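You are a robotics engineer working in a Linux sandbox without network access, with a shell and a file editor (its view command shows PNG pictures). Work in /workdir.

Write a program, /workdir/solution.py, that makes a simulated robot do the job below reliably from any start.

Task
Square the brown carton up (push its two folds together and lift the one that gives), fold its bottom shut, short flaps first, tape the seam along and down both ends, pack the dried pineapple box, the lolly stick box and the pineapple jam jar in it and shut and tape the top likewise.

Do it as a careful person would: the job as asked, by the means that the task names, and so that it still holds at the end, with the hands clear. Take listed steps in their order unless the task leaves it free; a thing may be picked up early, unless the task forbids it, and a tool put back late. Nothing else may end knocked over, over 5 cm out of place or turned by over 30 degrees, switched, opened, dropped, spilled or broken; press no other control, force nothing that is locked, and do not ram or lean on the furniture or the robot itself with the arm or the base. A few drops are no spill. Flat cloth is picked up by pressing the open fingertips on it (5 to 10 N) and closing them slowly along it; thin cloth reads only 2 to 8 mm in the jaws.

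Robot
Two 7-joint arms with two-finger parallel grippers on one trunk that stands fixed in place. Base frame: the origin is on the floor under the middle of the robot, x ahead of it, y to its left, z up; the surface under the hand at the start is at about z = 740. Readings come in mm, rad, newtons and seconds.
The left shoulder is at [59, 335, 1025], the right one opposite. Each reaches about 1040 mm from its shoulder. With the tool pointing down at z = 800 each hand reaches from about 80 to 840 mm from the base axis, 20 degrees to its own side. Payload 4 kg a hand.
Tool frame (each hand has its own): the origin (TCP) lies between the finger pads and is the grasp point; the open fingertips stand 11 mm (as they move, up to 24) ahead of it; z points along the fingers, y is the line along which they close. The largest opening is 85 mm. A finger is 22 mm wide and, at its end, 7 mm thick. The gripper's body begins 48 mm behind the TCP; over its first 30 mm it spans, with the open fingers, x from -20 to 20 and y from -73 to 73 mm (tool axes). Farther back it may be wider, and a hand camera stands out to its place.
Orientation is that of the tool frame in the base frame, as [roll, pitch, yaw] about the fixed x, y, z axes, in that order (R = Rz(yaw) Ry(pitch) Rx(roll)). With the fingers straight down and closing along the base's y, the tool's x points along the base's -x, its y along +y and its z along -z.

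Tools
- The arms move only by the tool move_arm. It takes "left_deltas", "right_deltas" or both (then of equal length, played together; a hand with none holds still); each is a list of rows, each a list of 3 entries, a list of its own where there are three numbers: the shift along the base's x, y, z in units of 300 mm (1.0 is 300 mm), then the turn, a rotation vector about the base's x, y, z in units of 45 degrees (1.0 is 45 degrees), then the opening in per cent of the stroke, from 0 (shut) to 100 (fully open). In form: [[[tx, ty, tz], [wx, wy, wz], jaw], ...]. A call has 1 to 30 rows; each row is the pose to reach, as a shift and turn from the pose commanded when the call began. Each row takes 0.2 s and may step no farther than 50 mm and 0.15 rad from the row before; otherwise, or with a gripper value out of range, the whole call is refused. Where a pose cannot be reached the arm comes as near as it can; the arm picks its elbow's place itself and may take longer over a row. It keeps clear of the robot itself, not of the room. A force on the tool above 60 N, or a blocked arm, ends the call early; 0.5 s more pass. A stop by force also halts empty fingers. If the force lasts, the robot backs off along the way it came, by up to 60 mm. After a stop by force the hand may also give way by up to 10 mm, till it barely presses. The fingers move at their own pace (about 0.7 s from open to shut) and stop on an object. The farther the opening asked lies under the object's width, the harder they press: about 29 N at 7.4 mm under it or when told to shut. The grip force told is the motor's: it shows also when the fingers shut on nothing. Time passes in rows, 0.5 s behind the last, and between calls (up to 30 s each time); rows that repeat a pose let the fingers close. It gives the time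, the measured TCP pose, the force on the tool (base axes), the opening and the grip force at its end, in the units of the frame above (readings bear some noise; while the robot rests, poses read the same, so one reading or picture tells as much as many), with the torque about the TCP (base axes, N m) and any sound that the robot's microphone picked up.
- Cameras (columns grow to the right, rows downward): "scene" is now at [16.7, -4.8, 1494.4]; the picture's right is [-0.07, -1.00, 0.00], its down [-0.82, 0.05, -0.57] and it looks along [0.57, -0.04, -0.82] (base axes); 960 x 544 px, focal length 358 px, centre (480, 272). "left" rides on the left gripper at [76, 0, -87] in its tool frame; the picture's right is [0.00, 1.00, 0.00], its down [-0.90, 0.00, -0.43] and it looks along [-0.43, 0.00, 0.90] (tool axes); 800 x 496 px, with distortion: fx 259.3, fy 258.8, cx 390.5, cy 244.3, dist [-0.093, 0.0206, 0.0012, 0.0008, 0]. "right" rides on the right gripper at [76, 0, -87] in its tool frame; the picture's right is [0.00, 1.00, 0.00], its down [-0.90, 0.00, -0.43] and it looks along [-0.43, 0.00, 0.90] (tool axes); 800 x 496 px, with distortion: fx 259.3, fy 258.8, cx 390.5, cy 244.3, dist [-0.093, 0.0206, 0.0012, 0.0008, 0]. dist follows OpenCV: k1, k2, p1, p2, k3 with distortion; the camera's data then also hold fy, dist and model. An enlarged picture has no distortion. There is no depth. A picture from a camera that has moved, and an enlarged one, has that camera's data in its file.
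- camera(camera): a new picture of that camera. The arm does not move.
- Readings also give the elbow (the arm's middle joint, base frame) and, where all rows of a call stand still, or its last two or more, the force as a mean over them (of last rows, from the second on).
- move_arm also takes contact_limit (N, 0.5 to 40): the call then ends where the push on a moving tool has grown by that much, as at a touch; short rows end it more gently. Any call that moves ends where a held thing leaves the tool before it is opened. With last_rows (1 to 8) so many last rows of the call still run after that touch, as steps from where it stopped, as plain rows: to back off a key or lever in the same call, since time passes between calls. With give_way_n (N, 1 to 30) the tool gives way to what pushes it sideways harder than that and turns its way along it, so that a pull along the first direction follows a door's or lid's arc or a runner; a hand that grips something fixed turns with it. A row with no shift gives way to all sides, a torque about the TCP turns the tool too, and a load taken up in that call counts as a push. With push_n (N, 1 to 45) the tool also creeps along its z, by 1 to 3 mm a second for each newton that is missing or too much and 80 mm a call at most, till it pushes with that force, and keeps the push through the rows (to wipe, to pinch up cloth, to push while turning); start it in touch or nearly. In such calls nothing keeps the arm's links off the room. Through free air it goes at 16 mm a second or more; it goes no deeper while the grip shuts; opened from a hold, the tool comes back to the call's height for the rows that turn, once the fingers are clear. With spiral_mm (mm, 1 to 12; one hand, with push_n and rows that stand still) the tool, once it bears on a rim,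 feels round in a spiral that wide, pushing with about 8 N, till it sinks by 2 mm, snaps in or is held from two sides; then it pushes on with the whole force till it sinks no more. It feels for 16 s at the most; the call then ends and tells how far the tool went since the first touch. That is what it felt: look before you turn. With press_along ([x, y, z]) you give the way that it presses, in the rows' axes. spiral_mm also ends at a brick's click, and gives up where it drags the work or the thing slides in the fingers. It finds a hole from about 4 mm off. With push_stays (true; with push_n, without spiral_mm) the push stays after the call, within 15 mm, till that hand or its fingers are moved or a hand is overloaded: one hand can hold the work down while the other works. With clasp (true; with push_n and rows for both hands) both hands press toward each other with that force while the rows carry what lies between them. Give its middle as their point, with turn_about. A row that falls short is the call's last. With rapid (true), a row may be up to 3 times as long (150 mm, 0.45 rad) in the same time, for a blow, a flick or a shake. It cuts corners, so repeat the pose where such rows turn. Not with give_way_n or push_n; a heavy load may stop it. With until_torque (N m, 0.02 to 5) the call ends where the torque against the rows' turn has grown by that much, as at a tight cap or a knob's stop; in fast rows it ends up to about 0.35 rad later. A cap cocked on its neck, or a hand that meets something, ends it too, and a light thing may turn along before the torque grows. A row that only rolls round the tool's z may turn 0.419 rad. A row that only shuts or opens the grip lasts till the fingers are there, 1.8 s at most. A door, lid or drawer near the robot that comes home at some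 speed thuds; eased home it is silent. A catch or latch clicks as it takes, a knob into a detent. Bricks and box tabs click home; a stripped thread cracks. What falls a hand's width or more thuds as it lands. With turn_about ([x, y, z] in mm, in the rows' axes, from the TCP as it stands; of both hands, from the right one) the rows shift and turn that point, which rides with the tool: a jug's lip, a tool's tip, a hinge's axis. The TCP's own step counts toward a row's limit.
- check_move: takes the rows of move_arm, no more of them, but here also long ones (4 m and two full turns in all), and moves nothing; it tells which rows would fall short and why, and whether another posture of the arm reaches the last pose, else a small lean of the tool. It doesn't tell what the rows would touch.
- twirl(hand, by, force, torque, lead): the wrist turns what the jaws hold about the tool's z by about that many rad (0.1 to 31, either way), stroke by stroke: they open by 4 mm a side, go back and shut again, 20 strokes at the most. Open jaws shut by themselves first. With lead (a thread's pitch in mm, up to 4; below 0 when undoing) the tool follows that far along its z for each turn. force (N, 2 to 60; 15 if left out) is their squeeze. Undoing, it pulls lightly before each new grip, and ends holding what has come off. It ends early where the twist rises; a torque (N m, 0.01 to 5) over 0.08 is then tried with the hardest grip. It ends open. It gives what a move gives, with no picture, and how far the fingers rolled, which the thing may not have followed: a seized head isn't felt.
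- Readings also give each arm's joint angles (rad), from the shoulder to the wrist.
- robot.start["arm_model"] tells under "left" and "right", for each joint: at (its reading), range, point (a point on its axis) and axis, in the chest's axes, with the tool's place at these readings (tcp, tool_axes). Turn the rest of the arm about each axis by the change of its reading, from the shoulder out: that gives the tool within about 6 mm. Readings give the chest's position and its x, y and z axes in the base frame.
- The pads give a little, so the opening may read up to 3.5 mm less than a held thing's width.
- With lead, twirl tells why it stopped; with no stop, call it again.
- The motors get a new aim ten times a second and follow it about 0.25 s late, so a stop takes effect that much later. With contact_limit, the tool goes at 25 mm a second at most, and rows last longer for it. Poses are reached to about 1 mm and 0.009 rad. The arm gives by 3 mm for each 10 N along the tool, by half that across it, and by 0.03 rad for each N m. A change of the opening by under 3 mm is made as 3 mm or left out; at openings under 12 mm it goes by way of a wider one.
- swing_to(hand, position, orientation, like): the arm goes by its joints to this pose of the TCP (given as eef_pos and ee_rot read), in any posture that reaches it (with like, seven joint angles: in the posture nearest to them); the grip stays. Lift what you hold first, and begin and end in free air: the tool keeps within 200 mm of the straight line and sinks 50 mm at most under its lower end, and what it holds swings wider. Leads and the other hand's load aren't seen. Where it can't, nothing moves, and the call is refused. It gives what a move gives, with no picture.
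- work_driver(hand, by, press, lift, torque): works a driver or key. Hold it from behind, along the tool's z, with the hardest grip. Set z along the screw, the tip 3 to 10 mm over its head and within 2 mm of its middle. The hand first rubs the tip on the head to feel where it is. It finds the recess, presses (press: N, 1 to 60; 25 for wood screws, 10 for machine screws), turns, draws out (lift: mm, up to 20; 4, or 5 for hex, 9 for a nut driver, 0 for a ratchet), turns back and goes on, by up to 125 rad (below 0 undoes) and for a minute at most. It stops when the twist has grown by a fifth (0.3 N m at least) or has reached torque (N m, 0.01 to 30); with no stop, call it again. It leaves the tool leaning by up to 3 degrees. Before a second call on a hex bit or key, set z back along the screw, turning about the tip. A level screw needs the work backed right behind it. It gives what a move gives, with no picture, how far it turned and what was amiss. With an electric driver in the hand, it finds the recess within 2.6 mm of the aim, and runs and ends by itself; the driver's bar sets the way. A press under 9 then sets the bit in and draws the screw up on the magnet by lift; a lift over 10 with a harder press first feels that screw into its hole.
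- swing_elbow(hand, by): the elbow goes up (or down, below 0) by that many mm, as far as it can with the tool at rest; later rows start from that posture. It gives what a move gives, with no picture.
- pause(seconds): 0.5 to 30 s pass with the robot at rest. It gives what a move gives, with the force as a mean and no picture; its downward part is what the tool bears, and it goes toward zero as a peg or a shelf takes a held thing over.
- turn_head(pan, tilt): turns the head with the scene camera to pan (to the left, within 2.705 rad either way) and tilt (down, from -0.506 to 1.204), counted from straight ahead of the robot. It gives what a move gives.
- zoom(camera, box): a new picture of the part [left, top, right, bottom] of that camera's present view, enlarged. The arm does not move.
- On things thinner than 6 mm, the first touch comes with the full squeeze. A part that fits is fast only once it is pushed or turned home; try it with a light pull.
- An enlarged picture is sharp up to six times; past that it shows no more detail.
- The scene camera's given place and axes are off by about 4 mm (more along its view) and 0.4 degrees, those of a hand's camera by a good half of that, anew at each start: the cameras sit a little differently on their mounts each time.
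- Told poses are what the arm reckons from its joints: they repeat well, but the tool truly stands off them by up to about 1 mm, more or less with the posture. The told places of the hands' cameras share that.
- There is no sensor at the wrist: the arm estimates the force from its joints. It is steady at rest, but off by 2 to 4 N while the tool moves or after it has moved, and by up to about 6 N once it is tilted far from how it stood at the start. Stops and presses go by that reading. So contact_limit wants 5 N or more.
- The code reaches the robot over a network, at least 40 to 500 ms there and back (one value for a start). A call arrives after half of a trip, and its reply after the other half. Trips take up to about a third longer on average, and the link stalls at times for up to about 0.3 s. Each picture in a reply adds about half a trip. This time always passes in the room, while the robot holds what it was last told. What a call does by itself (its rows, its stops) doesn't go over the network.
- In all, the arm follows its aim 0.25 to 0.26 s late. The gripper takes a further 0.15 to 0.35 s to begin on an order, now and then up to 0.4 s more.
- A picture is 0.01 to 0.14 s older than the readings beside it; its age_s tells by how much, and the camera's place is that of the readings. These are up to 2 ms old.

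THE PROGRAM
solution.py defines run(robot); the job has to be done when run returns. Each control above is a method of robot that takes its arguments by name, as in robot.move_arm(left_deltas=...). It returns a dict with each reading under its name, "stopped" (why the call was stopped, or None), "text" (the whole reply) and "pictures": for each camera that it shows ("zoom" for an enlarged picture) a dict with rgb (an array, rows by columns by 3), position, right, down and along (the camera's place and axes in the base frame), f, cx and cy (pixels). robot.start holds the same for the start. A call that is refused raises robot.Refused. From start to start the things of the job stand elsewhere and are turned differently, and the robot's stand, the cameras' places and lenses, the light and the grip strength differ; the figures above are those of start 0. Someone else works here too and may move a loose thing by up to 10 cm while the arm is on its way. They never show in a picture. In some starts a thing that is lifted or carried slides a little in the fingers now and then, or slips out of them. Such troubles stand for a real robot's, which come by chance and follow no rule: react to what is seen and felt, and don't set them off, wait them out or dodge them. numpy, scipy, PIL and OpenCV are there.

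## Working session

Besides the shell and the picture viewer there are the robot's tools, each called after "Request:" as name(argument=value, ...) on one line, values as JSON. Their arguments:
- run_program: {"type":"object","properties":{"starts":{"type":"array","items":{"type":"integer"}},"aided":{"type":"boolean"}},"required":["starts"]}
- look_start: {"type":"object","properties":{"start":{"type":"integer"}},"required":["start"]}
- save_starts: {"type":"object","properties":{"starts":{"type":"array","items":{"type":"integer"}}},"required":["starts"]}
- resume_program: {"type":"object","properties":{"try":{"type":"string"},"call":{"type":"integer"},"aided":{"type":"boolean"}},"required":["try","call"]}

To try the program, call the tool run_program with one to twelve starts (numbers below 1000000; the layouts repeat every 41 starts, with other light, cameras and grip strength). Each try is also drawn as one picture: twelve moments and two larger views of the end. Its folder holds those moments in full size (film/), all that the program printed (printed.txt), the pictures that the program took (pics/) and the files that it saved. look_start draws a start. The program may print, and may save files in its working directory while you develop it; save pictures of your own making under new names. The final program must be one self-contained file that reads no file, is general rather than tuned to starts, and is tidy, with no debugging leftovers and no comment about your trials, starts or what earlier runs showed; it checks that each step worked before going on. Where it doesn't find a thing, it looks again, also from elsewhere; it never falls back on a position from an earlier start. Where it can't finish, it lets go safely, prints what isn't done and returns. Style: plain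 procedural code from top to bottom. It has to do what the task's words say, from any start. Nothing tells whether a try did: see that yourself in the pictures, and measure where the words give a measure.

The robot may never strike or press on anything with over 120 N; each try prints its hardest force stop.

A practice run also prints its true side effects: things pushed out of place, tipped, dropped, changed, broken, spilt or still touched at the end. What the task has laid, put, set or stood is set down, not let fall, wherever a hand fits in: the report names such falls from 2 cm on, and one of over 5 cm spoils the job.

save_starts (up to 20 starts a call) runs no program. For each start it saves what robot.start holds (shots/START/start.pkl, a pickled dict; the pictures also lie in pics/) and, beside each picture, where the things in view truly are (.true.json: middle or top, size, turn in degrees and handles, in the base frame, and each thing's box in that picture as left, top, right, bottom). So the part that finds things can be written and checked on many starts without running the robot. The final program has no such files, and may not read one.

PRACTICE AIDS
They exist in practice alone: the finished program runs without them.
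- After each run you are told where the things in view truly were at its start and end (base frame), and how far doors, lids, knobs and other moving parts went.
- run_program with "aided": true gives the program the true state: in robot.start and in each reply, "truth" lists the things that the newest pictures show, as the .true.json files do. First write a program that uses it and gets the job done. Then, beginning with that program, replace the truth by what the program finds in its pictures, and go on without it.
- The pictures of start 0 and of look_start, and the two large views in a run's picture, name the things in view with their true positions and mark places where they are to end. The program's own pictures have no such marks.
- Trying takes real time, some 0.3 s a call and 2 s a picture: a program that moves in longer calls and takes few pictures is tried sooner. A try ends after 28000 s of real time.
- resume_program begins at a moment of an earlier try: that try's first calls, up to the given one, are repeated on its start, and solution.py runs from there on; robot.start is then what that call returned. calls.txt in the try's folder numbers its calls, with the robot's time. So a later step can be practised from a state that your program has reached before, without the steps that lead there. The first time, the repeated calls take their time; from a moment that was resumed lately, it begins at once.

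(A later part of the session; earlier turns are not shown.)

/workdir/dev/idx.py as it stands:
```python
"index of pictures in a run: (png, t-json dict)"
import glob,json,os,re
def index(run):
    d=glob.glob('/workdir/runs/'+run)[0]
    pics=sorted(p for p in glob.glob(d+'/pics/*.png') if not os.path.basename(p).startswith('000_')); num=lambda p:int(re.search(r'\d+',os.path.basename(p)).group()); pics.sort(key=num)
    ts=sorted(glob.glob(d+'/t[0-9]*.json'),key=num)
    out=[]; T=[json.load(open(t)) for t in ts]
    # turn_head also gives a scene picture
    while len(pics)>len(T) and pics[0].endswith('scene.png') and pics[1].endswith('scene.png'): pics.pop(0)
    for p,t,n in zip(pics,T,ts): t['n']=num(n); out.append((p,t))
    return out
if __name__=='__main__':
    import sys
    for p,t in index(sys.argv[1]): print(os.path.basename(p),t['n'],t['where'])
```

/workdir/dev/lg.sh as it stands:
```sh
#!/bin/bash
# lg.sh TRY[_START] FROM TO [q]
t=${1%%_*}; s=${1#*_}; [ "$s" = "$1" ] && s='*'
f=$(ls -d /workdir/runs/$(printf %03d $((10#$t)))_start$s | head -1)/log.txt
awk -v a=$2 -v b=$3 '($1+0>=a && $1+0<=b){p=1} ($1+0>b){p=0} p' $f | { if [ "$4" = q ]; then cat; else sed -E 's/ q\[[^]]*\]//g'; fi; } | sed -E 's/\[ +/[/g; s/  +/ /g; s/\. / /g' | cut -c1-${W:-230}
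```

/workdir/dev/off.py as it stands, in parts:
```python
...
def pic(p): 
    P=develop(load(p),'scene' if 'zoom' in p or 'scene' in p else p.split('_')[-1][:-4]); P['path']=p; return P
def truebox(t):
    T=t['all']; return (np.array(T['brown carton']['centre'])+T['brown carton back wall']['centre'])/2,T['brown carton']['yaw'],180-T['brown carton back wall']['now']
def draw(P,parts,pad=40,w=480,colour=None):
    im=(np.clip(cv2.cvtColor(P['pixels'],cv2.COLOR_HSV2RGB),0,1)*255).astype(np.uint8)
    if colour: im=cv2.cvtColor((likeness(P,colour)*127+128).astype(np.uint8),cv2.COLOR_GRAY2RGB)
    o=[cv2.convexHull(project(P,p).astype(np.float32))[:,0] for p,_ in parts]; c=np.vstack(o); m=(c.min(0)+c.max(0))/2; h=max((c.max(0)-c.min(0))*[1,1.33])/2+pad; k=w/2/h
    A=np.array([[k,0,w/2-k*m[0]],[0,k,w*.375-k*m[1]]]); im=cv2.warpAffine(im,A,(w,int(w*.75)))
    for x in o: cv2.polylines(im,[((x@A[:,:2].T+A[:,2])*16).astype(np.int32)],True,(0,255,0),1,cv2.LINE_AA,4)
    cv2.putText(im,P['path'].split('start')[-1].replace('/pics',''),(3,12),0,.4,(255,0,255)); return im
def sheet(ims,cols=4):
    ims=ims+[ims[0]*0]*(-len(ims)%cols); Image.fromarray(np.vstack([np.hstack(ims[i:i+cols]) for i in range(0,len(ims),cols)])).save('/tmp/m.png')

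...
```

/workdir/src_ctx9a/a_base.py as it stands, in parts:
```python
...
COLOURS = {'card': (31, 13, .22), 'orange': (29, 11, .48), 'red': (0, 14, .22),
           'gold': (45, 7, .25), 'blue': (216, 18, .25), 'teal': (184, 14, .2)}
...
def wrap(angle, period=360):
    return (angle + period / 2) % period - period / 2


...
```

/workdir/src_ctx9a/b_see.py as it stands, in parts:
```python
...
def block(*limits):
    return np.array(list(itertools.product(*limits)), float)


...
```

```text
truly, at the end (base frame, mm): brown carton middle [512.0, -200.0, 790.0], turned -90.0 degrees; dried pineapple box middle [425.0, -242.0, 767.0], turned -89.0 degrees; lolly stick box middle [425.0, -242.0, 802.0], turned -89.0 degrees; pineapple jam jar middle [423.0, -139.0, 777.0], turned -97.0 degrees; brown carton right top flap middle [429.0, -274.0, 834.0], turned to 90.0 degrees (shut 90.0, open 0.0); brown carton right wall middle [430.0, -314.0, 790.0], turned to 88.3 degrees (shut 90.0, open 0.0); red tape gun middle [477.0, -569.0, 769.0], turned 0.0 degrees; brown carton back top flap middle [389.0, -205.0, 838.0], turned to 90.3 degrees (shut 90.0, open 0.0); brown carton front top flap middle [471.0, -200.0, 838.0], turned to 90.3 degrees (shut 90.0, open 0.0); brown carton right bottom flap middle [429.0, -274.0, 745.0], turned to 89.7 degrees (shut 90.0, open 0.0); brown carton back wall middle [348.0, -205.0, 790.0], turned to 91.7 degrees (shut 90.0, open 0.0); brown carton left top flap middle [431.0, -131.0, 834.0], turned to 90.0 degrees (shut 90.0, open 0.0); brown carton back bottom flap middle [389.0, -205.0, 742.0], turned to 90.0 degrees (shut 90.0, open 0.0); brown carton front bottom flap middle [471.0, -200.0, 742.0], turned to 90.0 degrees (shut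 90.0, open 0.0)
truly, parts that move: brown carton back wall turns from 90 (shut) to 0 (open) degrees: 178 at the start, 49.6 to 178 on the way, 91.7 at the end; brown carton back top flap turns from 90 (shut) to 0 (open) degrees: 0 at the start, -1.5 to 90.3 on the way, 90.3 at the end; brown carton back bottom flap turns from 90 (shut) to 0 (open) degrees: 0 at the start, 0 to 90.3 on the way, 90 at the end; brown carton front top flap turns from 90 (shut) to 0 (open) degrees: 0 at the start, -1 to 90.4 on the way, 90.3 at the end; brown carton left wall turns from 90 (shut) to 0 (open) degrees: 2 at the start, 2 to 130.4 on the way, 88.3 at the end; brown carton left top flap turns from 90 (shut) to 0 (open) degrees: 0 at the start, 0 to 94.7 on the way, 90 at the end; brown carton front bottom flap turns from 90 (shut) to 0 (open) degrees: 0 at the start, 0 to 90.4 on the way, 90 at the end; brown carton left bottom flap turns from 90 (shut) to 0 (open) degrees: 0 at the start, 0 to 94.5 on the way, 89.7 at the end
While trying to tape the bottom to one end: stopped in row 5 (right hand): the held thing left the tool
While trying to tape the top to the other end: stopped in row 12 (right hand): the held thing left the tool
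== end 521 1255.0 C[ 430.  -202.5  790. ] y-90 t90 p88 bb90 bt90 fb90 ft90 lb90 lt90 rb90 rt90

start 127: the program ran to its end; ended at 1115 s after 439 calls; force stops 0; side effects: none; picture: runs/063_start127/film.png
truly, at the start (base frame, mm): brown carton middle [452.0, -191.0, 742.0], turned -102.0 degrees; dried pineapple box middle [533.0, 183.0, 764.0], turned 69.0 degrees; brown carton inside top [411.0, -182.0, 823.0], turned -102.0 degrees; lolly stick box middle [613.0, 152.0, 759.0], turned 69.0 degrees; pineapple jam jar middle [459.0, 212.0, 774.0], turned 69.0 degrees; teal goods tray middle [538.0, 182.0, 745.0], turned 69.0 degrees; brown carton left top flap middle [541.0, -180.0, 748.0], turned to 0.0 degrees (shut 90.0, open 0.0); brown carton left wall middle [458.0, -162.0, 748.0], turned to 2.0 degrees (shut 90.0, open 0.0); brown carton front top flap middle [539.0, -210.0, 742.0], turned to 0.0 degrees (shut 90.0, open 0.0); brown carton left bottom flap middle [376.0, -144.0, 748.0], turned to 0.0 degrees (shut 90.0, open 0.0); brown carton back top flap middle [505.0, -366.0, 751.0], turned to 0.0 degrees (shut 90.0, open 0.0); brown carton back wall middle [418.0, -347.0, 751.0], turned to 178.0 degrees (shut 90.0, open 0.0); brown carton front bottom flap middle [365.0, -172.0, 742.0], turned to 0.0 degrees (shut 90.0, open 0.0); brown carton back bottom flap middle [331.0, -328.0, 751.0], turned to 0.0 degrees (shut 90.0, open 0.0); carton leaflet middle [816.0, -288.0, 873.0], turned -82.0 degrees
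truly, at the end (base frame, mm): brown carton middle [512.0, -198.0, 790.0], turned -91.0 degrees; dried pineapple box middle [429.0, -240.0, 767.0], turned -90.0 degrees; lolly stick box middle [428.0, -241.0, 802.0], turned -90.0 degrees; pineapple jam jar middle [429.0, -141.0, 777.0], turned -112.0 degrees; brown carton right top flap middle [428.0, -272.0, 834.0], turned to 90.0 degrees (shut 90.0, open 0.0); brown carton right wall middle [429.0, -313.0, 790.0], turned to 87.7 degrees (shut 90.0, open 0.0); brown carton back top flap middle [389.0, -203.0, 838.0], turned to 90.3 degrees (shut 90.0, open 0.0); brown carton front top flap middle [471.0, -198.0, 838.0], turned to 90.3 degrees (shut 90.0, open 0.0); red tape gun middle [493.0, -580.0, 769.0], turned -5.0 degrees; brown carton right bottom flap middle [428.0, -272.0, 745.0], turned to 89.7 degrees (shut 90.0, open 0.0); brown carton back wall middle [349.0, -203.0, 790.0], turned to 92.3 degrees (shut 90.0, open 0.0); brown carton left top flap middle [432.0, -130.0, 834.0], turned to 90.0 degrees (shut 90.0, open 0.0); brown carton back bottom flap middle [389.0, -203.0, 742.0], turned to 90.0 degrees (shut 90.0, open 0.0); brown carton front bottom flap middle [471.0, -198.0, 742.0], turned to 90.0 degrees (shut 90.0, open 0.0)
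truly, parts that move: brown carton left top flap turns from 90 (shut) to 0 (open) degrees: 0 at the start, 0 to 93.6 on the way, 90 at the end; brown carton left wall turns from 90 (shut) to 0 (open) degrees: 2 at the start, 2 to 130.3 on the way, 87.7 at the end; brown carton front top flap turns from 90 (shut) to 0 (open) degrees: 0 at the start, -1.1 to 90.4 on the way, 90.3 at the end; brown carton left bottom flap turns from 90 (shut) to 0 (open) degrees: 0 at the start, 0 to 94.6 on the way, 89.7 at the end; brown carton back top flap turns from 90 (shut) to 0 (open) degrees: 0 at the start, -1.4 to 90.3 on the way, 90.3 at the end; brown carton back wall turns from 90 (shut) to 0 (open) degrees: 178 at the start, 49.7 to 178 on the way, 92.3 at the end; brown carton front bottom flap turns from 90 (shut) to 0 (open) degrees: 0 at the start, 0 to 90.4 on the way, 90 at the end; brown carton back bottom flap turns from 90 (shut) to 0 (open) degrees: 0 at the start, 0 to 90.3 on the way, 90 at the end
== end 439 1114.2 C[ 430.5 -200.5  790. ] y-91 t90 p88 bb90 bt90 fb90 ft90 lb90 lt90 rb90 rt90

start 128: the program ran to its end; ended at 1051 s after 426 calls; force stops 0; side effects: none; picture: runs/063_start128/film.png
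truly, at the start (base frame, mm): brown carton middle [383.0, -141.0, 742.0], turned -107.0 degrees; dried pineapple box middle [503.0, 133.0, 764.0], turned -89.0 degrees; brown carton inside top [342.0, -129.0, 823.0], turned -107.0 degrees; lolly stick box middle [418.0, 132.0, 759.0], turned -89.0 degrees; pineapple jam jar middle [583.0, 134.0, 774.0], turned -89.0 degrees; teal goods tray middle [498.0, 133.0, 745.0], turned -89.0 degrees; brown carton left top flap middle [473.0, -138.0, 748.0], turned to 0.0 degrees (shut 90.0, open 0.0); brown carton left wall middle [392.0, -113.0, 748.0], turned to 2.0 degrees (shut 90.0, open 0.0); brown carton front top flap middle [467.0, -168.0, 742.0], turned to 0.0 degrees (shut 90.0, open 0.0); brown carton back top flap middle [420.0, -320.0, 751.0], turned to 0.0 degrees (shut 90.0, open 0.0); brown carton back wall middle [335.0, -294.0, 751.0], turned to 178.0 degrees (shut 90.0, open 0.0); brown carton left bottom flap middle [310.0, -87.0, 748.0], turned to 0.0 degrees (shut 90.0, open 0.0); brown carton front bottom flap middle [298.0, -115.0, 742.0], turned to 0.0 degrees (shut 90.0, open 0.0); brown carton back bottom flap middle [250.0, -268.0, 751.0], turned to 0.0 degrees (shut 90.0, open 0.0); carton leaflet middle [761.0, -200.0, 873.0], turned -89.0 degrees
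truly, at the end (base frame, mm): brown carton middle [512.0, -198.0, 790.0], turned -90.0 degrees; dried pineapple box middle [427.0, -241.0, 767.0], turned 91.0 degrees; lolly stick box middle [428.0, -239.0, 802.0], turned 91.0 degrees; pineapple jam jar middle [427.0, -140.0, 777.0], turned 96.0 degrees; brown carton right top flap middle [429.0, -271.0, 834.0], turned to 90.0 degrees (shut 90.0, open 0.0); brown carton right wall middle [429.0, -312.0, 790.0], turned to 88.2 degrees (shut 90.0, open 0.0); red tape gun middle [426.0, -585.0, 769.0], turned 22.0 degrees; brown carton back top flap middle [389.0, -202.0, 838.0], turned to 90.3 degrees (shut 90.0, open 0.0); brown carton front top flap middle [471.0, -198.0, 838.0], turned to 90.3 degrees (shut 90.0, open 0.0); brown carton right bottom flap middle [429.0, -271.0, 745.0], turned to 89.7 degrees (shut 90.0, open 0.0); brown carton back wall middle [348.0, -202.0, 790.0], turned to 91.8 degrees (shut 90.0, open 0.0); brown carton left top flap middle [431.0, -129.0, 834.0], turned to 90.0 degrees (shut 90.0, open 0.0); brown carton back bottom flap middle [389.0, -202.0, 742.0], turned to 90.0 degrees (shut 90.0, open 0.0); brown carton front bottom flap middle [471.0, -198.0, 742.0], turned to 90.0 degrees (shut 90.0, open 0.0)
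truly, parts that move: brown carton left top flap turns from 90 (shut) to 0 (open) degrees: 0 at the start, 0 to 93.9 on the way, 90 at the end; brown carton left wall turns from 90 (shut) to 0 (open) degrees: 2 at the start, 2 to 130.6 on the way, 88.2 at the end; brown carton front top flap turns from 90 (shut) to 0 (open) degrees: 0 at the start, -1 to 90.4 on the way, 90.3 at the end; brown carton back top flap turns from 90 (shut) to 0 (open) degrees: 0 at the start, -0.7 to 90.3 on the way, 90.3 at the end; brown carton back wall turns from 90 (shut) to 0 (open) degrees: 178 at the start, 49.4 to 178 on the way, 91.8 at the end; brown carton left bottom flap turns from 90 (shut) to 0 (open) degrees: 0 at the start, 0 to 94.3 on the way, 89.7 at the end; brown carton front bottom flap turns from 90 (shut) to 0 (open) degrees: 0 at the start, 0 to 90.4 on the way, 90 at the end; brown carton back bottom flap turns from 90 (shut) to 0 (open) degrees: 0 at the start, 0 to 90.3 on the way, 90 at the end
== end 426 1050.9 C[ 430. -200.  790.] y-90 t90 p88 bb90 bt90 fb90 ft90 lb90 lt90 rb90 rt90

start 129: the program ran to its end; ended at 983 s after 425 calls; force stops 0; side effects: none; picture: runs/063_start129/film.png
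truly, at the start (base frame, mm): brown carton middle [412.0, -158.0, 742.0], turned -68.0 degrees; dried pineapple box middle [384.0, 158.0, 764.0], turned -143.0 degrees; brown carton inside top [373.0, -174.0, 823.0], turned -68.0 degrees; lolly stick box middle [333.0, 226.0, 759.0], turned -143.0 degrees; pineapple jam jar middle [432.0, 94.0, 774.0], turned -143.0 degrees; teal goods tray middle [381.0, 162.0, 745.0], turned -143.0 degrees; brown carton back wall middle [472.0, -306.0, 751.0], turned to 178.0 degrees (shut 90.0, open 0.0); brown carton back top flap middle [554.0, -272.0, 751.0], turned to 0.0 degrees (shut 90.0, open 0.0); brown carton front top flap middle [494.0, -124.0, 742.0], turned to 0.0 degrees (shut 90.0, open 0.0); brown carton back bottom flap middle [390.0, -340.0, 751.0], turned to 0.0 degrees (shut 90.0, open 0.0); brown carton left wall middle [400.0, -130.0, 748.0], turned to 2.0 degrees (shut 90.0, open 0.0); brown carton left top flap middle [479.0, -98.0, 748.0], turned to 0.0 degrees (shut 90.0, open 0.0); brown carton front bottom flap middle [329.0, -192.0, 742.0], turned to 0.0 degrees (shut 90.0, open 0.0); brown carton left bottom flap middle [322.0, -162.0, 748.0], turned to 0.0 degrees (shut 90.0, open 0.0); carton leaflet middle [761.0, -130.0, 873.0], turned -91.0 degrees; red tape gun middle [441.0, -538.0, 769.0], turned -16.0 degrees
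truly, at the end (base frame, mm): brown carton middle [511.0, -199.0, 790.0], turned -90.0 degrees; dried pineapple box middle [428.0, -241.0, 767.0], turned -89.0 degrees; lolly stick box middle [427.0, -237.0, 802.0], turned -89.0 degrees; pineapple jam jar middle [426.0, -137.0, 777.0], turned 37.0 degrees; brown carton right top flap middle [427.0, -273.0, 834.0], turned to 90.0 degrees (shut 90.0, open 0.0); brown carton right wall middle [429.0, -313.0, 790.0], turned to 87.7 degrees (shut 90.0, open 0.0); red tape gun middle [439.0, -534.0, 769.0], turned -15.0 degrees; brown carton back top flap middle [388.0, -204.0, 838.0], turned to 90.3 degrees (shut 90.0, open 0.0); brown carton front top flap middle [470.0, -198.0, 838.0], turned to 90.3 degrees (shut 90.0, open 0.0); brown carton right bottom flap middle [427.0, -273.0, 745.0], turned to 89.7 degrees (shut 90.0, open 0.0); brown carton back wall middle [347.0, -204.0, 790.0], turned to 92.3 degrees (shut 90.0, open 0.0); brown carton left top flap middle [431.0, -130.0, 834.0], turned to 90.0 degrees (shut 90.0, open 0.0); brown carton back bottom flap middle [388.0, -204.0, 742.0], turned to 90.0 degrees (shut 90.0, open 0.0); brown carton front bottom flap middle [470.0, -198.0, 742.0], turned to 90.0 degrees (shut 90.0, open 0.0)
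truly, parts that move: brown carton back wall turns from 90 (shut) to 0 (open) degrees: 178 at the start, 49.7 to 178 on the way, 92.3 at the end; brown carton back top flap turns from 90 (shut) to 0 (open) degrees: 0 at the start, -1.2 to 90.3 on the way, 90.3 at the end; brown carton front top flap turns from 90 (shut) to 0 (open) degrees: 0 at the start, -0.9 to 90.4 on the way, 90.3 at the end; brown carton back bottom flap turns from 90 (shut) to 0 (open) degrees: 0 at the start, 0 to 90.3 on the way, 90 at the end; brown carton left wall turns from 90 (shut) to 0 (open) degrees: 2 at the start, 2 to 130.3 on the way, 87.7 at the end; brown carton left top flap turns from 90 (shut) to 0 (open) degrees: 0 at the start, 0 to 93.9 on the way, 90 at the end; brown carton front bottom flap turns from 90 (shut) to 0 (open) degrees: 0 at the start, 0 to 90.4 on the way, 90 at the end; brown carton left bottom flap turns from 90 (shut) to 0 (open) degrees: 0 at the start, 0 to 93.7 on the way, 89.7 at the end
== end 425 982.4 C[ 429.  -201.5  790. ] y-90 t90 p88 bb90 bt90 fb90 ft90 lb90 lt90 rb90 rt90

start 130: the program ran to its end; ended at 1242 s after 483 calls; force stops 0; side effects: none; picture: runs/063_start130/film.png
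truly, at the start (base frame, mm): brown carton middle [420.0, -42.0, 742.0], turned -104.0 degrees; dried pineapple box middle [496.0, 260.0, 764.0], turned -125.0 degrees; brown carton inside top [379.0, -31.0, 823.0], turned -104.0 degrees; lolly stick box middle [426.0, 308.0, 759.0], turned -125.0 degrees; pineapple jam jar middle [561.0, 214.0, 774.0], turned -125.0 degrees; brown carton left wall middle [427.0, -12.0, 748.0], turned to 2.0 degrees (shut 90.0, open 0.0); brown carton left top flap middle [510.0, -33.0, 748.0], turned to 0.0 degrees (shut 90.0, open 0.0); brown carton front top flap middle [506.0, -64.0, 742.0], turned to 0.0 degrees (shut 90.0, open 0.0); teal goods tray middle [491.0, 263.0, 745.0], turned -125.0 degrees; brown carton left bottom flap middle [345.0, 9.0, 748.0], turned to 0.0 degrees (shut 90.0, open 0.0); brown carton back wall middle [380.0, -196.0, 751.0], turned to 178.0 degrees (shut 90.0, open 0.0); brown carton back top flap middle [466.0, -218.0, 751.0], turned to 0.0 degrees (shut 90.0, open 0.0); brown carton front bottom flap middle [334.0, -19.0, 742.0], turned to 0.0 degrees (shut 90.0, open 0.0); brown carton back bottom flap middle [294.0, -174.0, 751.0], turned to 0.0 degrees (shut 90.0, open 0.0); carton leaflet middle [763.0, -141.0, 873.0], turned -96.0 degrees; red tape gun middle [436.0, -407.0, 769.0], turned 5.0 degrees
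truly, at the end (base frame, mm): brown carton middle [511.0, -169.0, 790.0], turned -90.0 degrees; dried pineapple box middle [429.0, -210.0, 767.0], turned 90.0 degrees; lolly stick box middle [430.0, -212.0, 802.0], turned 90.0 degrees; pineapple jam jar middle [430.0, -113.0, 777.0], turned 56.0 degrees; brown carton right top flap middle [428.0, -243.0, 834.0], turned to 90.0 degrees (shut 90.0, open 0.0); red tape gun middle [437.0, -407.0, 769.0], turned 5.0 degrees; brown carton right wall middle [429.0, -283.0, 790.0], turned to 88.0 degrees (shut 90.0, open 0.0); brown carton back top flap middle [388.0, -174.0, 838.0], turned to 90.3 degrees (shut 90.0, open 0.0); brown carton front top flap middle [471.0, -169.0, 838.0], turned to 90.3 degrees (shut 90.0, open 0.0); teal goods tray middle [491.0, 263.0, 745.0], turned -125.0 degrees; brown carton right bottom flap middle [428.0, -243.0, 745.0], turned to 89.7 degrees (shut 90.0, open 0.0); brown carton back wall middle [348.0, -174.0, 790.0], turned to 92.0 degrees (shut 90.0, open 0.0); brown carton left top flap middle [431.0, -100.0, 834.0], turned to 90.0 degrees (shut 90.0, open 0.0)
truly, parts that move: brown carton left wall turns from 90 (shut) to 0 (open) degrees: 2 at the start, 2 to 130.4 on the way, 88 at the end; brown carton left top flap turns from 90 (shut) to 0 (open) degrees: 0 at the start, 0 to 93.6 on the way, 90 at the end; brown carton front top flap turns from 90 (shut) to 0 (open) degrees: 0 at the start, -0.7 to 90.4 on the way, 90.3 at the end; brown carton left bottom flap turns from 90 (shut) to 0 (open) degrees: 0 at the start, 0 to 93.8 on the way, 89.7 at the end; brown carton back wall turns from 90 (shut) to 0 (open) degrees: 178 at the start, 49.7 to 178 on the way, 92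 at the end; brown carton back top flap turns from 90 (shut) to 0 (open) degrees: 0 at the start, -0.8 to 90.3 on the way, 90.3 at the end; brown carton front bottom flap turns from 90 (shut) to 0 (open) degrees: 0 at the start, 0 to 90.4 on the way, 90 at the end; brown carton back bottom flap turns from 90 (shut) to 0 (open) degrees: 0 at the start, 0 to 90.3 on the way, 90 at the end
While trying to tape the bottom to one end: stopped in row 30 (right hand): the held thing left the tool
== end 483 1241.9 C[ 429.5 -171.5  790. ] y-90 t90 p88 bb90 bt90 fb90 ft90 lb90 lt90 rb90 rt90

start 131: the program ran to its end; ended at 1098 s after 495 calls; force stops 0; side effects: none; picture: runs/063_start131/film.png
truly, at the start (base frame, mm): brown carton middle [440.0, -177.0, 742.0], turned -116.0 degrees; dried pineapple box middle [497.0, 121.0, 764.0], turned 141.0 degrees; brown carton inside top [402.0, -158.0, 823.0], turned -116.0 degrees; lolly stick box middle [551.0, 187.0, 759.0], turned 141.0 degrees; pineapple jam jar middle [447.0, 59.0, 774.0], turned 141.0 degrees; brown carton left top flap middle [529.0, -187.0, 748.0], turned to 0.0 degrees (shut 90.0, open 0.0); brown carton front top flap middle [519.0, -216.0, 742.0], turned to 0.0 degrees (shut 90.0, open 0.0); brown carton left wall middle [453.0, -150.0, 748.0], turned to 2.0 degrees (shut 90.0, open 0.0); brown carton back top flap middle [449.0, -359.0, 751.0], turned to 0.0 degrees (shut 90.0, open 0.0); brown carton back wall middle [369.0, -320.0, 751.0], turned to 178.0 degrees (shut 90.0, open 0.0); teal goods tray middle [501.0, 125.0, 745.0], turned 141.0 degrees; brown carton left bottom flap middle [377.0, -112.0, 748.0], turned to 0.0 degrees (shut 90.0, open 0.0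); brown carton front bottom flap middle [360.0, -138.0, 742.0], turned to 0.0 degrees (shut 90.0, open 0.0); carton leaflet middle [766.0, -244.0, 873.0], turned -90.0 degrees; brown carton back bottom flap middle [289.0, -281.0, 751.0], turned to 0.0 degrees (shut 90.0, open 0.0); red tape gun middle [441.0, -595.0, 769.0], turned 5.0 degrees
truly, at the end (base frame, mm): brown carton middle [512.0, -223.0, 790.0], turned -90.0 degrees; dried pineapple box middle [428.0, -265.0, 767.0], turned -89.0 degrees; lolly stick box middle [429.0, -263.0, 802.0], turned -89.0 degrees; pineapple jam jar middle [428.0, -165.0, 777.0], turned -38.0 degrees; brown carton right top flap middle [428.0, -296.0, 834.0], turned to 90.0 degrees (shut 90.0, open 0.0); brown carton right wall middle [429.0, -337.0, 790.0], turned to 88.2 degrees (shut 90.0, open 0.0); brown carton back top flap middle [389.0, -227.0, 838.0], turned to 90.3 degrees (shut 90.0, open 0.0); brown carton front top flap middle [471.0, -223.0, 838.0], turned to 90.3 degrees (shut 90.0, open 0.0); red tape gun middle [442.0, -594.0, 769.0], turned 5.0 degrees; brown carton right bottom flap middle [428.0, -296.0, 745.0], turned to 89.7 degrees (shut 90.0, open 0.0); brown carton back wall middle [348.0, -227.0, 790.0], turned to 91.8 degrees (shut 90.0, open 0.0); brown carton left top flap middle [431.0, -154.0, 834.0], turned to 90.0 degrees (shut 90.0, open 0.0); brown carton back bottom flap middle [389.0, -227.0, 742.0], turned to 90.0 degrees (shut 90.0, open 0.0); brown carton front bottom flap middle [471.0, -223.0, 742.0], turned to 90.0 degrees (shut 90.0, open 0.0)
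truly, parts that move: brown carton left top flap turns from 90 (shut) to 0 (open) degrees: 0 at the start, 0 to 94.3 on the way, 90 at the end; brown carton front top flap turns from 90 (shut) to 0 (open) degrees: 0 at the start, -1.1 to 90.4 on the way, 90.3 at the end; brown carton left wall turns from 90 (shut) to 0 (open) degrees: 2 at the start, 2 to 130.3 on the way, 88.2 at the end; brown carton back top flap turns from 90 (shut) to 0 (open) degrees: 0 at the start, -0.7 to 90.3 on the way, 90.3 at the end; brown carton back wall turns from 90 (shut) to 0 (open) degrees: 178 at the start, 49.7 to 178 on the way, 91.8 at the end; brown carton left bottom flap turns from 90 (shut) to 0 (open) degrees: 0 at the start, 0 to 94 on the way, 89.7 at the end; brown carton front bottom flap turns from 90 (shut) to 0 (open) degrees: 0 at the start, 0 to 90.4 on the way, 90 at the end; brown carton back bottom flap turns from 90 (shut) to 0 (open) degrees: 0 at the start, 0 to 90.3 on the way, 90 at the end
While trying to tape the bottom to one end: stopped in row 4 (right hand): the held thing left the tool
While trying to tape the bottom to the other end: stopped in row 7 (right hand): the held thing left the tool
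== end 495 1097.9 C[ 430. -225.  790.] y-90 t90 p88 bb90 bt90 fb90 ft90 lb90 lt90 rb90 rt90

start 132: the program ran to its end; ended at 1005 s after 429 calls; force stops 0; side effects: none; picture: runs/063_start132/film.png
truly, at the start (base frame, mm): brown carton middle [420.0, -25.0, 742.0], turned -78.0 degrees; dried pineapple box middle [382.0, 276.0, 764.0], turned 50.0 degrees; brown carton inside top [378.0, -33.0, 823.0], turned -78.0 degrees; lolly stick box middle [447.0, 221.0, 759.0], turned 50.0 degrees; pineapple jam jar middle [321.0, 327.0, 774.0], turned 50.0 degrees; brown carton back wall middle [453.0, -181.0, 751.0], turned to 178.0 degrees (shut 90.0, open 0.0); brown carton back top flap middle [539.0, -163.0, 751.0], turned to 0.0 degrees (shut 90.0, open 0.0); brown carton left wall middle [413.0, 5.0, 748.0], turned to 2.0 degrees (shut 90.0, open 0.0); brown carton front top flap middle [507.0, -6.0, 742.0], turned to 0.0 degrees (shut 90.0, open 0.0); brown carton left top flap middle [497.0, 22.0, 748.0], turned to 0.0 degrees (shut 90.0, open 0.0); brown carton back bottom flap middle [366.0, -199.0, 751.0], turned to 0.0 degrees (shut 90.0, open 0.0); brown carton front bottom flap middle [333.0, -43.0, 742.0], turned to 0.0 degrees (shut 90.0, open 0.0); brown carton left bottom flap middle [330.0, -13.0, 748.0], turned to 0.0 degrees (shut 90.0, open 0.0); teal goods tray middle [386.0, 273.0, 745.0], turned 50.0 degrees; carton leaflet middle [765.0, -135.0, 873.0], turned -97.0 degrees; red tape gun middle [449.0, -434.0, 769.0], turned 29.0 degrees
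truly, at the end (base frame, mm): brown carton middle [512.0, -197.0, 790.0], turned -90.0 degrees; dried pineapple box middle [429.0, -238.0, 767.0], turned -88.0 degrees; lolly stick box middle [429.0, -242.0, 802.0], turned -89.0 degrees; pineapple jam jar middle [428.0, -143.0, 777.0], turned -131.0 degrees; brown carton right top flap middle [428.0, -271.0, 834.0], turned to 90.0 degrees (shut 90.0, open 0.0); red tape gun middle [450.0, -434.0, 769.0], turned 29.0 degrees; brown carton right wall middle [429.0, -312.0, 790.0], turned to 87.8 degrees (shut 90.0, open 0.0); brown carton back top flap middle [389.0, -203.0, 838.0], turned to 90.3 degrees (shut 90.0, open 0.0); brown carton front top flap middle [471.0, -197.0, 838.0], turned to 90.3 degrees (shut 90.0, open 0.0); brown carton right bottom flap middle [428.0, -271.0, 745.0], turned to 89.7 degrees (shut 90.0, open 0.0); teal goods tray middle [385.0, 273.0, 745.0], turned 50.0 degrees; brown carton back wall middle [348.0, -203.0, 790.0], turned to 92.2 degrees (shut 90.0, open 0.0); brown carton left top flap middle [432.0, -129.0, 834.0], turned to 90.0 degrees (shut 90.0, open 0.0); brown carton back bottom flap middle [389.0, -203.0, 742.0], turned to 90.0 degrees (shut 90.0, open 0.0); brown carton front bottom flap middle [471.0, -197.0, 742.0], turned to 90.0 degrees (shut 90.0, open 0.0)
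truly, parts that move: brown carton back wall turns from 90 (shut) to 0 (open) degrees: 178 at the start, 49.7 to 178 on the way, 92.2 at the end; brown carton back top flap turns from 90 (shut) to 0 (open) degrees: 0 at the start, -1.3 to 90.3 on the way, 90.3 at the end; brown carton left wall turns from 90 (shut) to 0 (open) degrees: 2 at the start, 2 to 130.3 on the way, 87.8 at the end; brown carton front top flap turns from 90 (shut) to 0 (open) degrees: 0 at the start, -1.5 to 90.4 on the way, 90.3 at the end; brown carton left top flap turns from 90 (shut) to 0 (open) degrees: 0 at the start, 0 to 94 on the way, 90 at the end; brown carton back bottom flap turns from 90 (shut) to 0 (open) degrees: 0 at the start, 0 to 90.3 on the way, 90 at the end; brown carton front bottom flap turns from 90 (shut) to 0 (open) degrees: 0 at the start, 0 to 90.4 on the way, 90 at the end; brown carton left bottom flap turns from 90 (shut) to 0 (open) degrees: 0 at the start, 0 to 93.8 on the way, 89.7 at the end
== end 429 1004.8 C[ 430. -200.  790.] y-90 t90 p88 bb90 bt90 fb90 ft90 lb90 lt90 rb90 rt90

start 133: the program ran to its end; ended at 1279 s after 494 calls; force stops 0; side effects: none; picture: runs/063_start133/film.png
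truly, at the start (base frame, mm): brown carton middle [450.0, -170.0, 742.0], turned -69.0 degrees; dried pineapple box middle [418.0, 131.0, 764.0], turned -46.0 degrees; brown carton inside top [410.0, -185.0, 823.0], turned -69.0 degrees; lolly stick box middle [357.0, 72.0, 759.0], turned -46.0 degrees; pineapple jam jar middle [475.0, 187.0, 774.0], turned -46.0 degrees; brown carton back wall middle [507.0, -319.0, 751.0], turned to 178.0 degrees (shut 90.0, open 0.0); brown carton back top flap middle [590.0, -288.0, 751.0], turned to -0.1 degrees (shut 90.0, open 0.0); brown carton back bottom flap middle [424.0, -351.0, 751.0], turned to 0.0 degrees (shut 90.0, open 0.0); carton leaflet middle [759.0, -313.0, 873.0], turned -89.0 degrees; teal goods tray middle [414.0, 128.0, 745.0], turned -46.0 degrees; brown carton front top flap middle [533.0, -138.0, 742.0], turned to -0.0 degrees (shut 90.0, open 0.0); brown carton left wall middle [439.0, -142.0, 748.0], turned to 2.0 degrees (shut 90.0, open 0.0); brown carton left top flap middle [518.0, -112.0, 748.0], turned to 0.0 degrees (shut 90.0, open 0.0); brown carton front bottom flap middle [367.0, -202.0, 742.0], turned to -0.0 degrees (shut 90.0, open 0.0); brown carton left bottom flap middle [360.0, -173.0, 748.0], turned to 0.0 degrees (shut 90.0, open 0.0); red tape gun middle [406.0, -589.0, 769.0], turned 10.0 degrees
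truly, at the end (base frame, mm): brown carton middle [511.0, -218.0, 790.0], turned -90.0 degrees; dried pineapple box middle [427.0, -253.0, 767.0], turned 90.0 degrees; lolly stick box middle [427.0, -254.0, 802.0], turned 90.0 degrees; pineapple jam jar middle [427.0, -153.0, 777.0], turned 134.0 degrees; brown carton right top flap middle [429.0, -289.0, 834.0], turned to 90.0 degrees (shut 90.0, open 0.0); brown carton right wall middle [429.0, -329.0, 790.0], turned to 89.9 degrees (shut 90.0, open 0.0); brown carton front top flap middle [471.0, -218.0, 838.0], turned to 90.3 degrees (shut 90.0, open 0.0); brown carton back top flap middle [388.0, -217.0, 838.0], turned to 90.3 degrees (shut 90.0, open 0.0); red tape gun middle [406.0, -589.0, 769.0], turned 11.0 degrees; brown carton right bottom flap middle [429.0, -289.0, 745.0], turned to 89.7 degrees (shut 90.0, open 0.0); brown carton back wall middle [348.0, -217.0, 790.0], turned to 90.1 degrees (shut 90.0, open 0.0); brown carton left top flap middle [430.0, -146.0, 834.0], turned to 90.0 degrees (shut 90.0, open 0.0); brown carton front bottom flap middle [471.0, -218.0, 742.0], turned to 90.0 degrees (shut 90.0, open 0.0); brown carton back bottom flap middle [388.0, -217.0, 742.0], turned to 90.0 degrees (shut 90.0, open 0.0); carton leaflet middle [759.0, -313.0, 873.0], turned -89.0 degrees
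truly, parts that move: brown carton back wall turns from 90 (shut) to 0 (open) degrees: 178 at the start, 49.7 to 178 on the way, 90.1 at the end; brown carton back top flap turns from 90 (shut) to 0 (open) degrees: -0.1 at the start, -3.8 to 90.3 on the way, 90.3 at the end; brown carton back bottom flap turns from 90 (shut) to 0 (open) degrees: 0 at the start, 0 to 90.3 on the way, 90 at the end; brown carton front top flap turns from 90 (shut) to 0 (open) degrees: -0 at the start, -2 to 90.5 on the way, 90.3 at the end; brown carton left wall turns from 90 (shut) to 0 (open) degrees: 2 at the start, 2 to 130.3 on the way, 89.9 at the end; brown carton left top flap turns from 90 (shut) to 0 (open) degrees: 0 at the start, 0 to 93.7 on the way, 90 at the end; brown carton front bottom flap turns from 90 (shut) to 0 (open) degrees: -0 at the start, -0 to 90.4 on the way, 90 at the end; brown carton left bottom flap turns from 90 (shut) to 0 (open) degrees: 0 at the start, 0 to 94.2 on the way, 89.7 at the end
While trying to fold the bottom shut: the long flaps are not folded in
While trying to fold the bottom shut: the long flaps are not folded in
Going on, though it looks as if the long flaps are not folded in
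== end 494 1278.7 C[ 429.5 -217.5  790. ] y-90 t90 p90 bb90 bt90 fb90 ft90 lb90 lt90 rb90 rt90
```

```bash
cd /workdir; grep -n "^==\|^!!" runs/063_start124/log.txt | cut -c1-150 | tail -14; W=200 dev/lg.sh 063_124 366 392 | cut -c1-190
```

```text
312:== 8 lay it on its side call 281 t606 C[ 430.  -200.5  869. ] y91 t90 p88 bb90 fb90 lb90 rb90
327:== 9 stand it upright call 294 t638 C[ 429.  -229.5  823.5] y91 t0 p88 bb90 fb90 lb90 rb90
342:== 10 pack the dried pineapple box call 307 t668 C[ 428.5 -199.5  790. ] y90 t90 p88 bb90 fb90 lb90 rb90
361:== 11 pack the lolly stick box call 326 t708 C[ 428.5 -199.5  790. ] y90 t90 p88 bb90 fb90 lb90 rb90
379:== 12 pack the pineapple jam jar call 344 t745 C[ 428.5 -199.5  790. ] y90 t90 p88 bb90 fb90 lb90 rb90
391:!! 355 While trying to pack the pineapple jam jar: stopped in row 11 (left hand): the held thing left the tool
403:!! 366 While trying to pack the pineapple jam jar: the pineapple jam jar is not to be found
413:!! 375 While trying to pack the pineapple jam jar: the pineapple jam jar is not to be found
423:!! 384 While trying to pack the pineapple jam jar: the pineapple jam jar is not to be found
433:!! 393 While trying to pack the pineapple jam jar: the pineapple jam jar is not to be found
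443:!! 402 While trying to pack the pineapple jam jar: the pineapple jam jar is not to be found
453:!! 411 While trying to pack the pineapple jam jar: the pineapple jam jar is not to be found
463:!! 420 While trying to pack the pineapple jam jar: the pineapple jam jar is not to be found
466:!! 422 GAVE UP 12 422 C[ 428.5 -199.5  790. ] y90 t90 p88 bb90 fb90 lb90 rb90
366 t773 move_ rest:273 C[428.5 -199.5 790 ] y90 t90 p88 bb90 fb90 lb90 rb90 |l [440 446 1103] F[-1 -2 -1] o85.1/0
!! 366 While trying to pack the pineapple jam jar: the pineapple jam jar is not to be found
367 t774 move_ let_go:1313 C[428.5 -199.5 790 ] y90 t90 p88 bb90 fb90 lb90 rb90 |r [440 -446 1103] F[1 -1 0] o59.5/0
368 t775 move_ rest:273 C[428.5 -199.5 790 ] y90 t90 p88 bb90 fb90 lb90 rb90 |l [440 446 1103] F[-1 -1 0] o85.1/0 |r [440 -446 1103] F[0 0 0] o59.5/0
369 FIT pack find_carton [430.7 -199.5 -89.8] q0.84 err[2.2 0 0.2]
370 FIT pack spot_good [602.5 98.4] q-1.00 err[172.5 257.4]
371 FIT spot_good anywhere [772.8 10.1] q-0.71 err[342.8 169.1]
372 FIT pack spot_good [742 -29.6] q-0.50 err[312 129.4]
373 t778 move_ seek:530 C[428.5 -199.5 790 ] y90 t90 p88 bb90 fb90 lb90 rb90 |l [466 186 1103] F[-1 0 0] o85.1/0
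374 FIT spot_good anywhere [695.6 5.6] q-1.00 err[265.6 164.6]
375 t780 move_ rest:273 C[428.5 -199.5 790 ] y90 t90 p88 bb90 fb90 lb90 rb90 |l [439 448 1102] F[-3 -1 0] o85.1/0
!! 375 While trying to pack the pineapple jam jar: the pineapple jam jar is not to be found
376 t781 move_ let_go:1313 C[428.5 -199.5 790 ] y90 t90 p88 bb90 fb90 lb90 rb90 |r [440 -446 1103] F[0 -1 0] o59.5/0
377 t782 move_ rest:273 C[428.5 -199.5 790 ] y90 t90 p88 bb90 fb90 lb90 rb90 |l [440 446 1102] F[-2 0 -1] o85.1/0 |r [440 -446 1103] F[-1 -1 -1] o59.5/0
378 FIT pack find_carton [430.7 -199.5 -89.8] q0.84 err[2.2 0 0.2]
379 FIT pack spot_good [602.5 98.4] q-1.00 err[172.5 257.4]
380 FIT spot_good anywhere [746.3 -25.8] q-0.53 err[316.3 133.2]
381 FIT pack spot_good [742.6 -30.1] q-0.51 err[312.6 128.9]
382 t785 move_ seek:530 C[428.5 -199.5 790 ] y90 t90 p88 bb90 fb90 lb90 rb90 |l [467 185 1103] F[-1 -1 1] o85.1/0
383 FIT spot_good anywhere [695.6 5.6] q-1.00 err[265.6 164.6]
384 t788 move_ rest:273 C[428.5 -199.5 790 ] y90 t90 p88 bb90 fb90 lb90 rb90 |l [440 445 1103] F[-2 0 -1] o85.1/0
!! 384 While trying to pack the pineapple jam jar: the pineapple jam jar is not to be found
385 t789 move_ let_go:1313 C[428.5 -199.5 790 ] y90 t90 p88 bb90 fb90 lb90 rb90 |r [440 -446 1103] F[-2 -1 0] o59.5/0
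386 t791 move_ rest:273 C[428.5 -199.5 790 ] y90 t90 p88 bb90 fb90 lb90 rb90 |l [439 448 1102] F[-2 -1 1] o85.1/0 |r [440 -446 1103] F[0 -1 -2] o59.5/0
387 FIT pack find_carton [430.8 -199.4 -89.8] q0.84 err[2.3 0.1 0.2]
388 FIT pack spot_good [602.5 98.4] q-1.00 err[172.5 257.4]
389 FIT spot_good anywhere [770 -8.8] q-0.73 err[340 150.2]
390 FIT pack spot_good [742 -29.9] q-0.51 err[312 129.1]
391 t794 move_ seek:530 C[428.5 -199.5 790 ] y90 t90 p88 bb90 fb90 lb90 rb90 |l [468 185 1103] F[0 0 1] o85.1/0
392 FIT spot_good anywhere [695.6 5.6] q-1.00 err[265.6 164.6]
```

```bash
cd /workdir && grep -n "^==\|^!!\|SEE lit" runs/063_start133/log.txt | cut -c1-150 | head -24; grep -h "SEE lit" runs/063_start1*/log.txt | awk '{k=$4" "$5; a[k]=a[k]" "$6} END{for(k in a) print k":"a[k]}'
```

```text
1:== 0 look over the table call 0 t0 C[ 478.5 -244.5  746.5] y-69 t0 p2
16:== 1 slide the gun aside call 15 t23 C[ 478.5 -244.5  746.5] y-69 t0 p2
18:== 2 square the carton up call 16 t23 C[ 478.5 -244.5  746.5] y-69 t0 p2
47:== 3 stand it bottom up call 44 t108 C[ 438.  -300.5  822.5] y-90 t0 p80
65:61 SEE lit 35 130.0 0.89
66:== 4 fold the bottom shut call 61 t149 C[ 430. -216.  869.] y-90 t90 p90
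88:82 SEE lit -46 76 1.54
89:82 SEE lit 46 76 1.4
90:!! 82 While trying to fold the bottom shut: the long flaps are not folded in
114:105 SEE lit -46 76 1.56
115:105 SEE lit 46 76 1.4
116:!! 105 While trying to fold the bottom shut: the long flaps are not folded in
140:128 SEE lit -46 76 1.56
141:128 SEE lit 46 76 1.39
142:!! 128 Going on, though it looks as if the long flaps are not folded in
143:== 5 tape the bottom to one end call 128 t388 C[ 403. -205.  869.] y-102 t90 p90 bb52 fb52 lb88 rb88
217:== 6 turn the carton end for end call 193 t538 C[ 426.  -215.5  869. ] y-89 t90 p90 bb90 fb90 lb90 rb90
242:== 7 tape the bottom to the other end call 216 t599 C[ 430. -217.  869.] y89 t90 p90 bb90 fb90 lb90 rb90
296:== 8 lay it on its side call 261 t709 C[ 429.5 -217.   869. ] y89 t90 p90 bb90 fb90 lb90 rb90
311:== 9 stand it upright call 274 t741 C[ 430.  -245.   823.5] y90 t0 p90 bb90 fb90 lb90 rb90
326:288 SEE lit 35 130.0 1.0
327:== 10 pack the dried pineapple box call 288 t772 C[ 430. -216.  790.] y90 t90 p90 bb90 fb90 lb90 rb90
346:== 11 pack the lolly stick box call 307 t815 C[ 430.  -215.5  790. ] y90 t90 p90 bb90 fb90 lb90 rb90
364:== 12 pack the pineapple jam jar call 325 t854 C[ 430.  -215.5  790. ] y90 t90 p90 bb90 fb90 lb90 rb90
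46 76: 2.32 2.51 2.09 1.7 1.88 2.45 2.66 1.77 2.0 2.09 2.32 1.71 1.93 2.5 2.76 1.53 1.69 1.4 1.4 1.39 1.62
-46 76: 2.19 2.37 1.97 1.61 1.84 2.25 2.44 1.79 2.0 2.08 2.28 1.72 1.89 2.24 2.46 1.64 1.77 1.54 1.56 1.56 1.73
35 130.0: 0.89 1.06 0.91 1.03 0.76 0.94 0.96 1.11 0.86 1.0 0.9 1.05 0.97 1.08 0.91 1.08 0.99 1.09 0.89 1.0
```

```bash
cd /workdir && cat > /tmp/t7.py <<'E'
exec(open('/workdir/dev/off.py').read())
ims=[];m2=[];m3=[]
def raw(P,colour):
    hue,sat,val=cv2.split(P['pixels']); mid,w,least=colour
    return (np.abs(wrap(hue-mid))<w)*(val>.06)*np.clip((sat-least)/.12+.5,0,1)
for s in (123,126,127,128,129,130,131,132,133):
    I=index(f'063_start{s}'); L=[(p,t) for p,t in I if t['where'][-1].startswith('pack') and p.endswith('left.png')]
    p,t=L[-1]; P=pic(p); c=truebox(t)[0]
    parts=[(c+block((-80,80),(-110,110),(0,40)),0)]
    ims.append(draw(P,parts,w=320,pad=10))
    Q=dict(P); rgb=np.dstack([raw(P,(29,11,.63)),raw(P,COLOURS['gold']),raw(P,COLOURS['blue'])]).astype(np.float32); Q['pixels']=cv2.cvtColor(rgb,cv2.COLOR_RGB2HSV); m2.append(draw(Q,parts,w=320,pad=10))
sheet(ims[:5]+m2[:5]+ims[5:]+[ims[0]*0]+m2[5:],5)
E
python3 /tmp/t7.py
```

```text
(no output)
```

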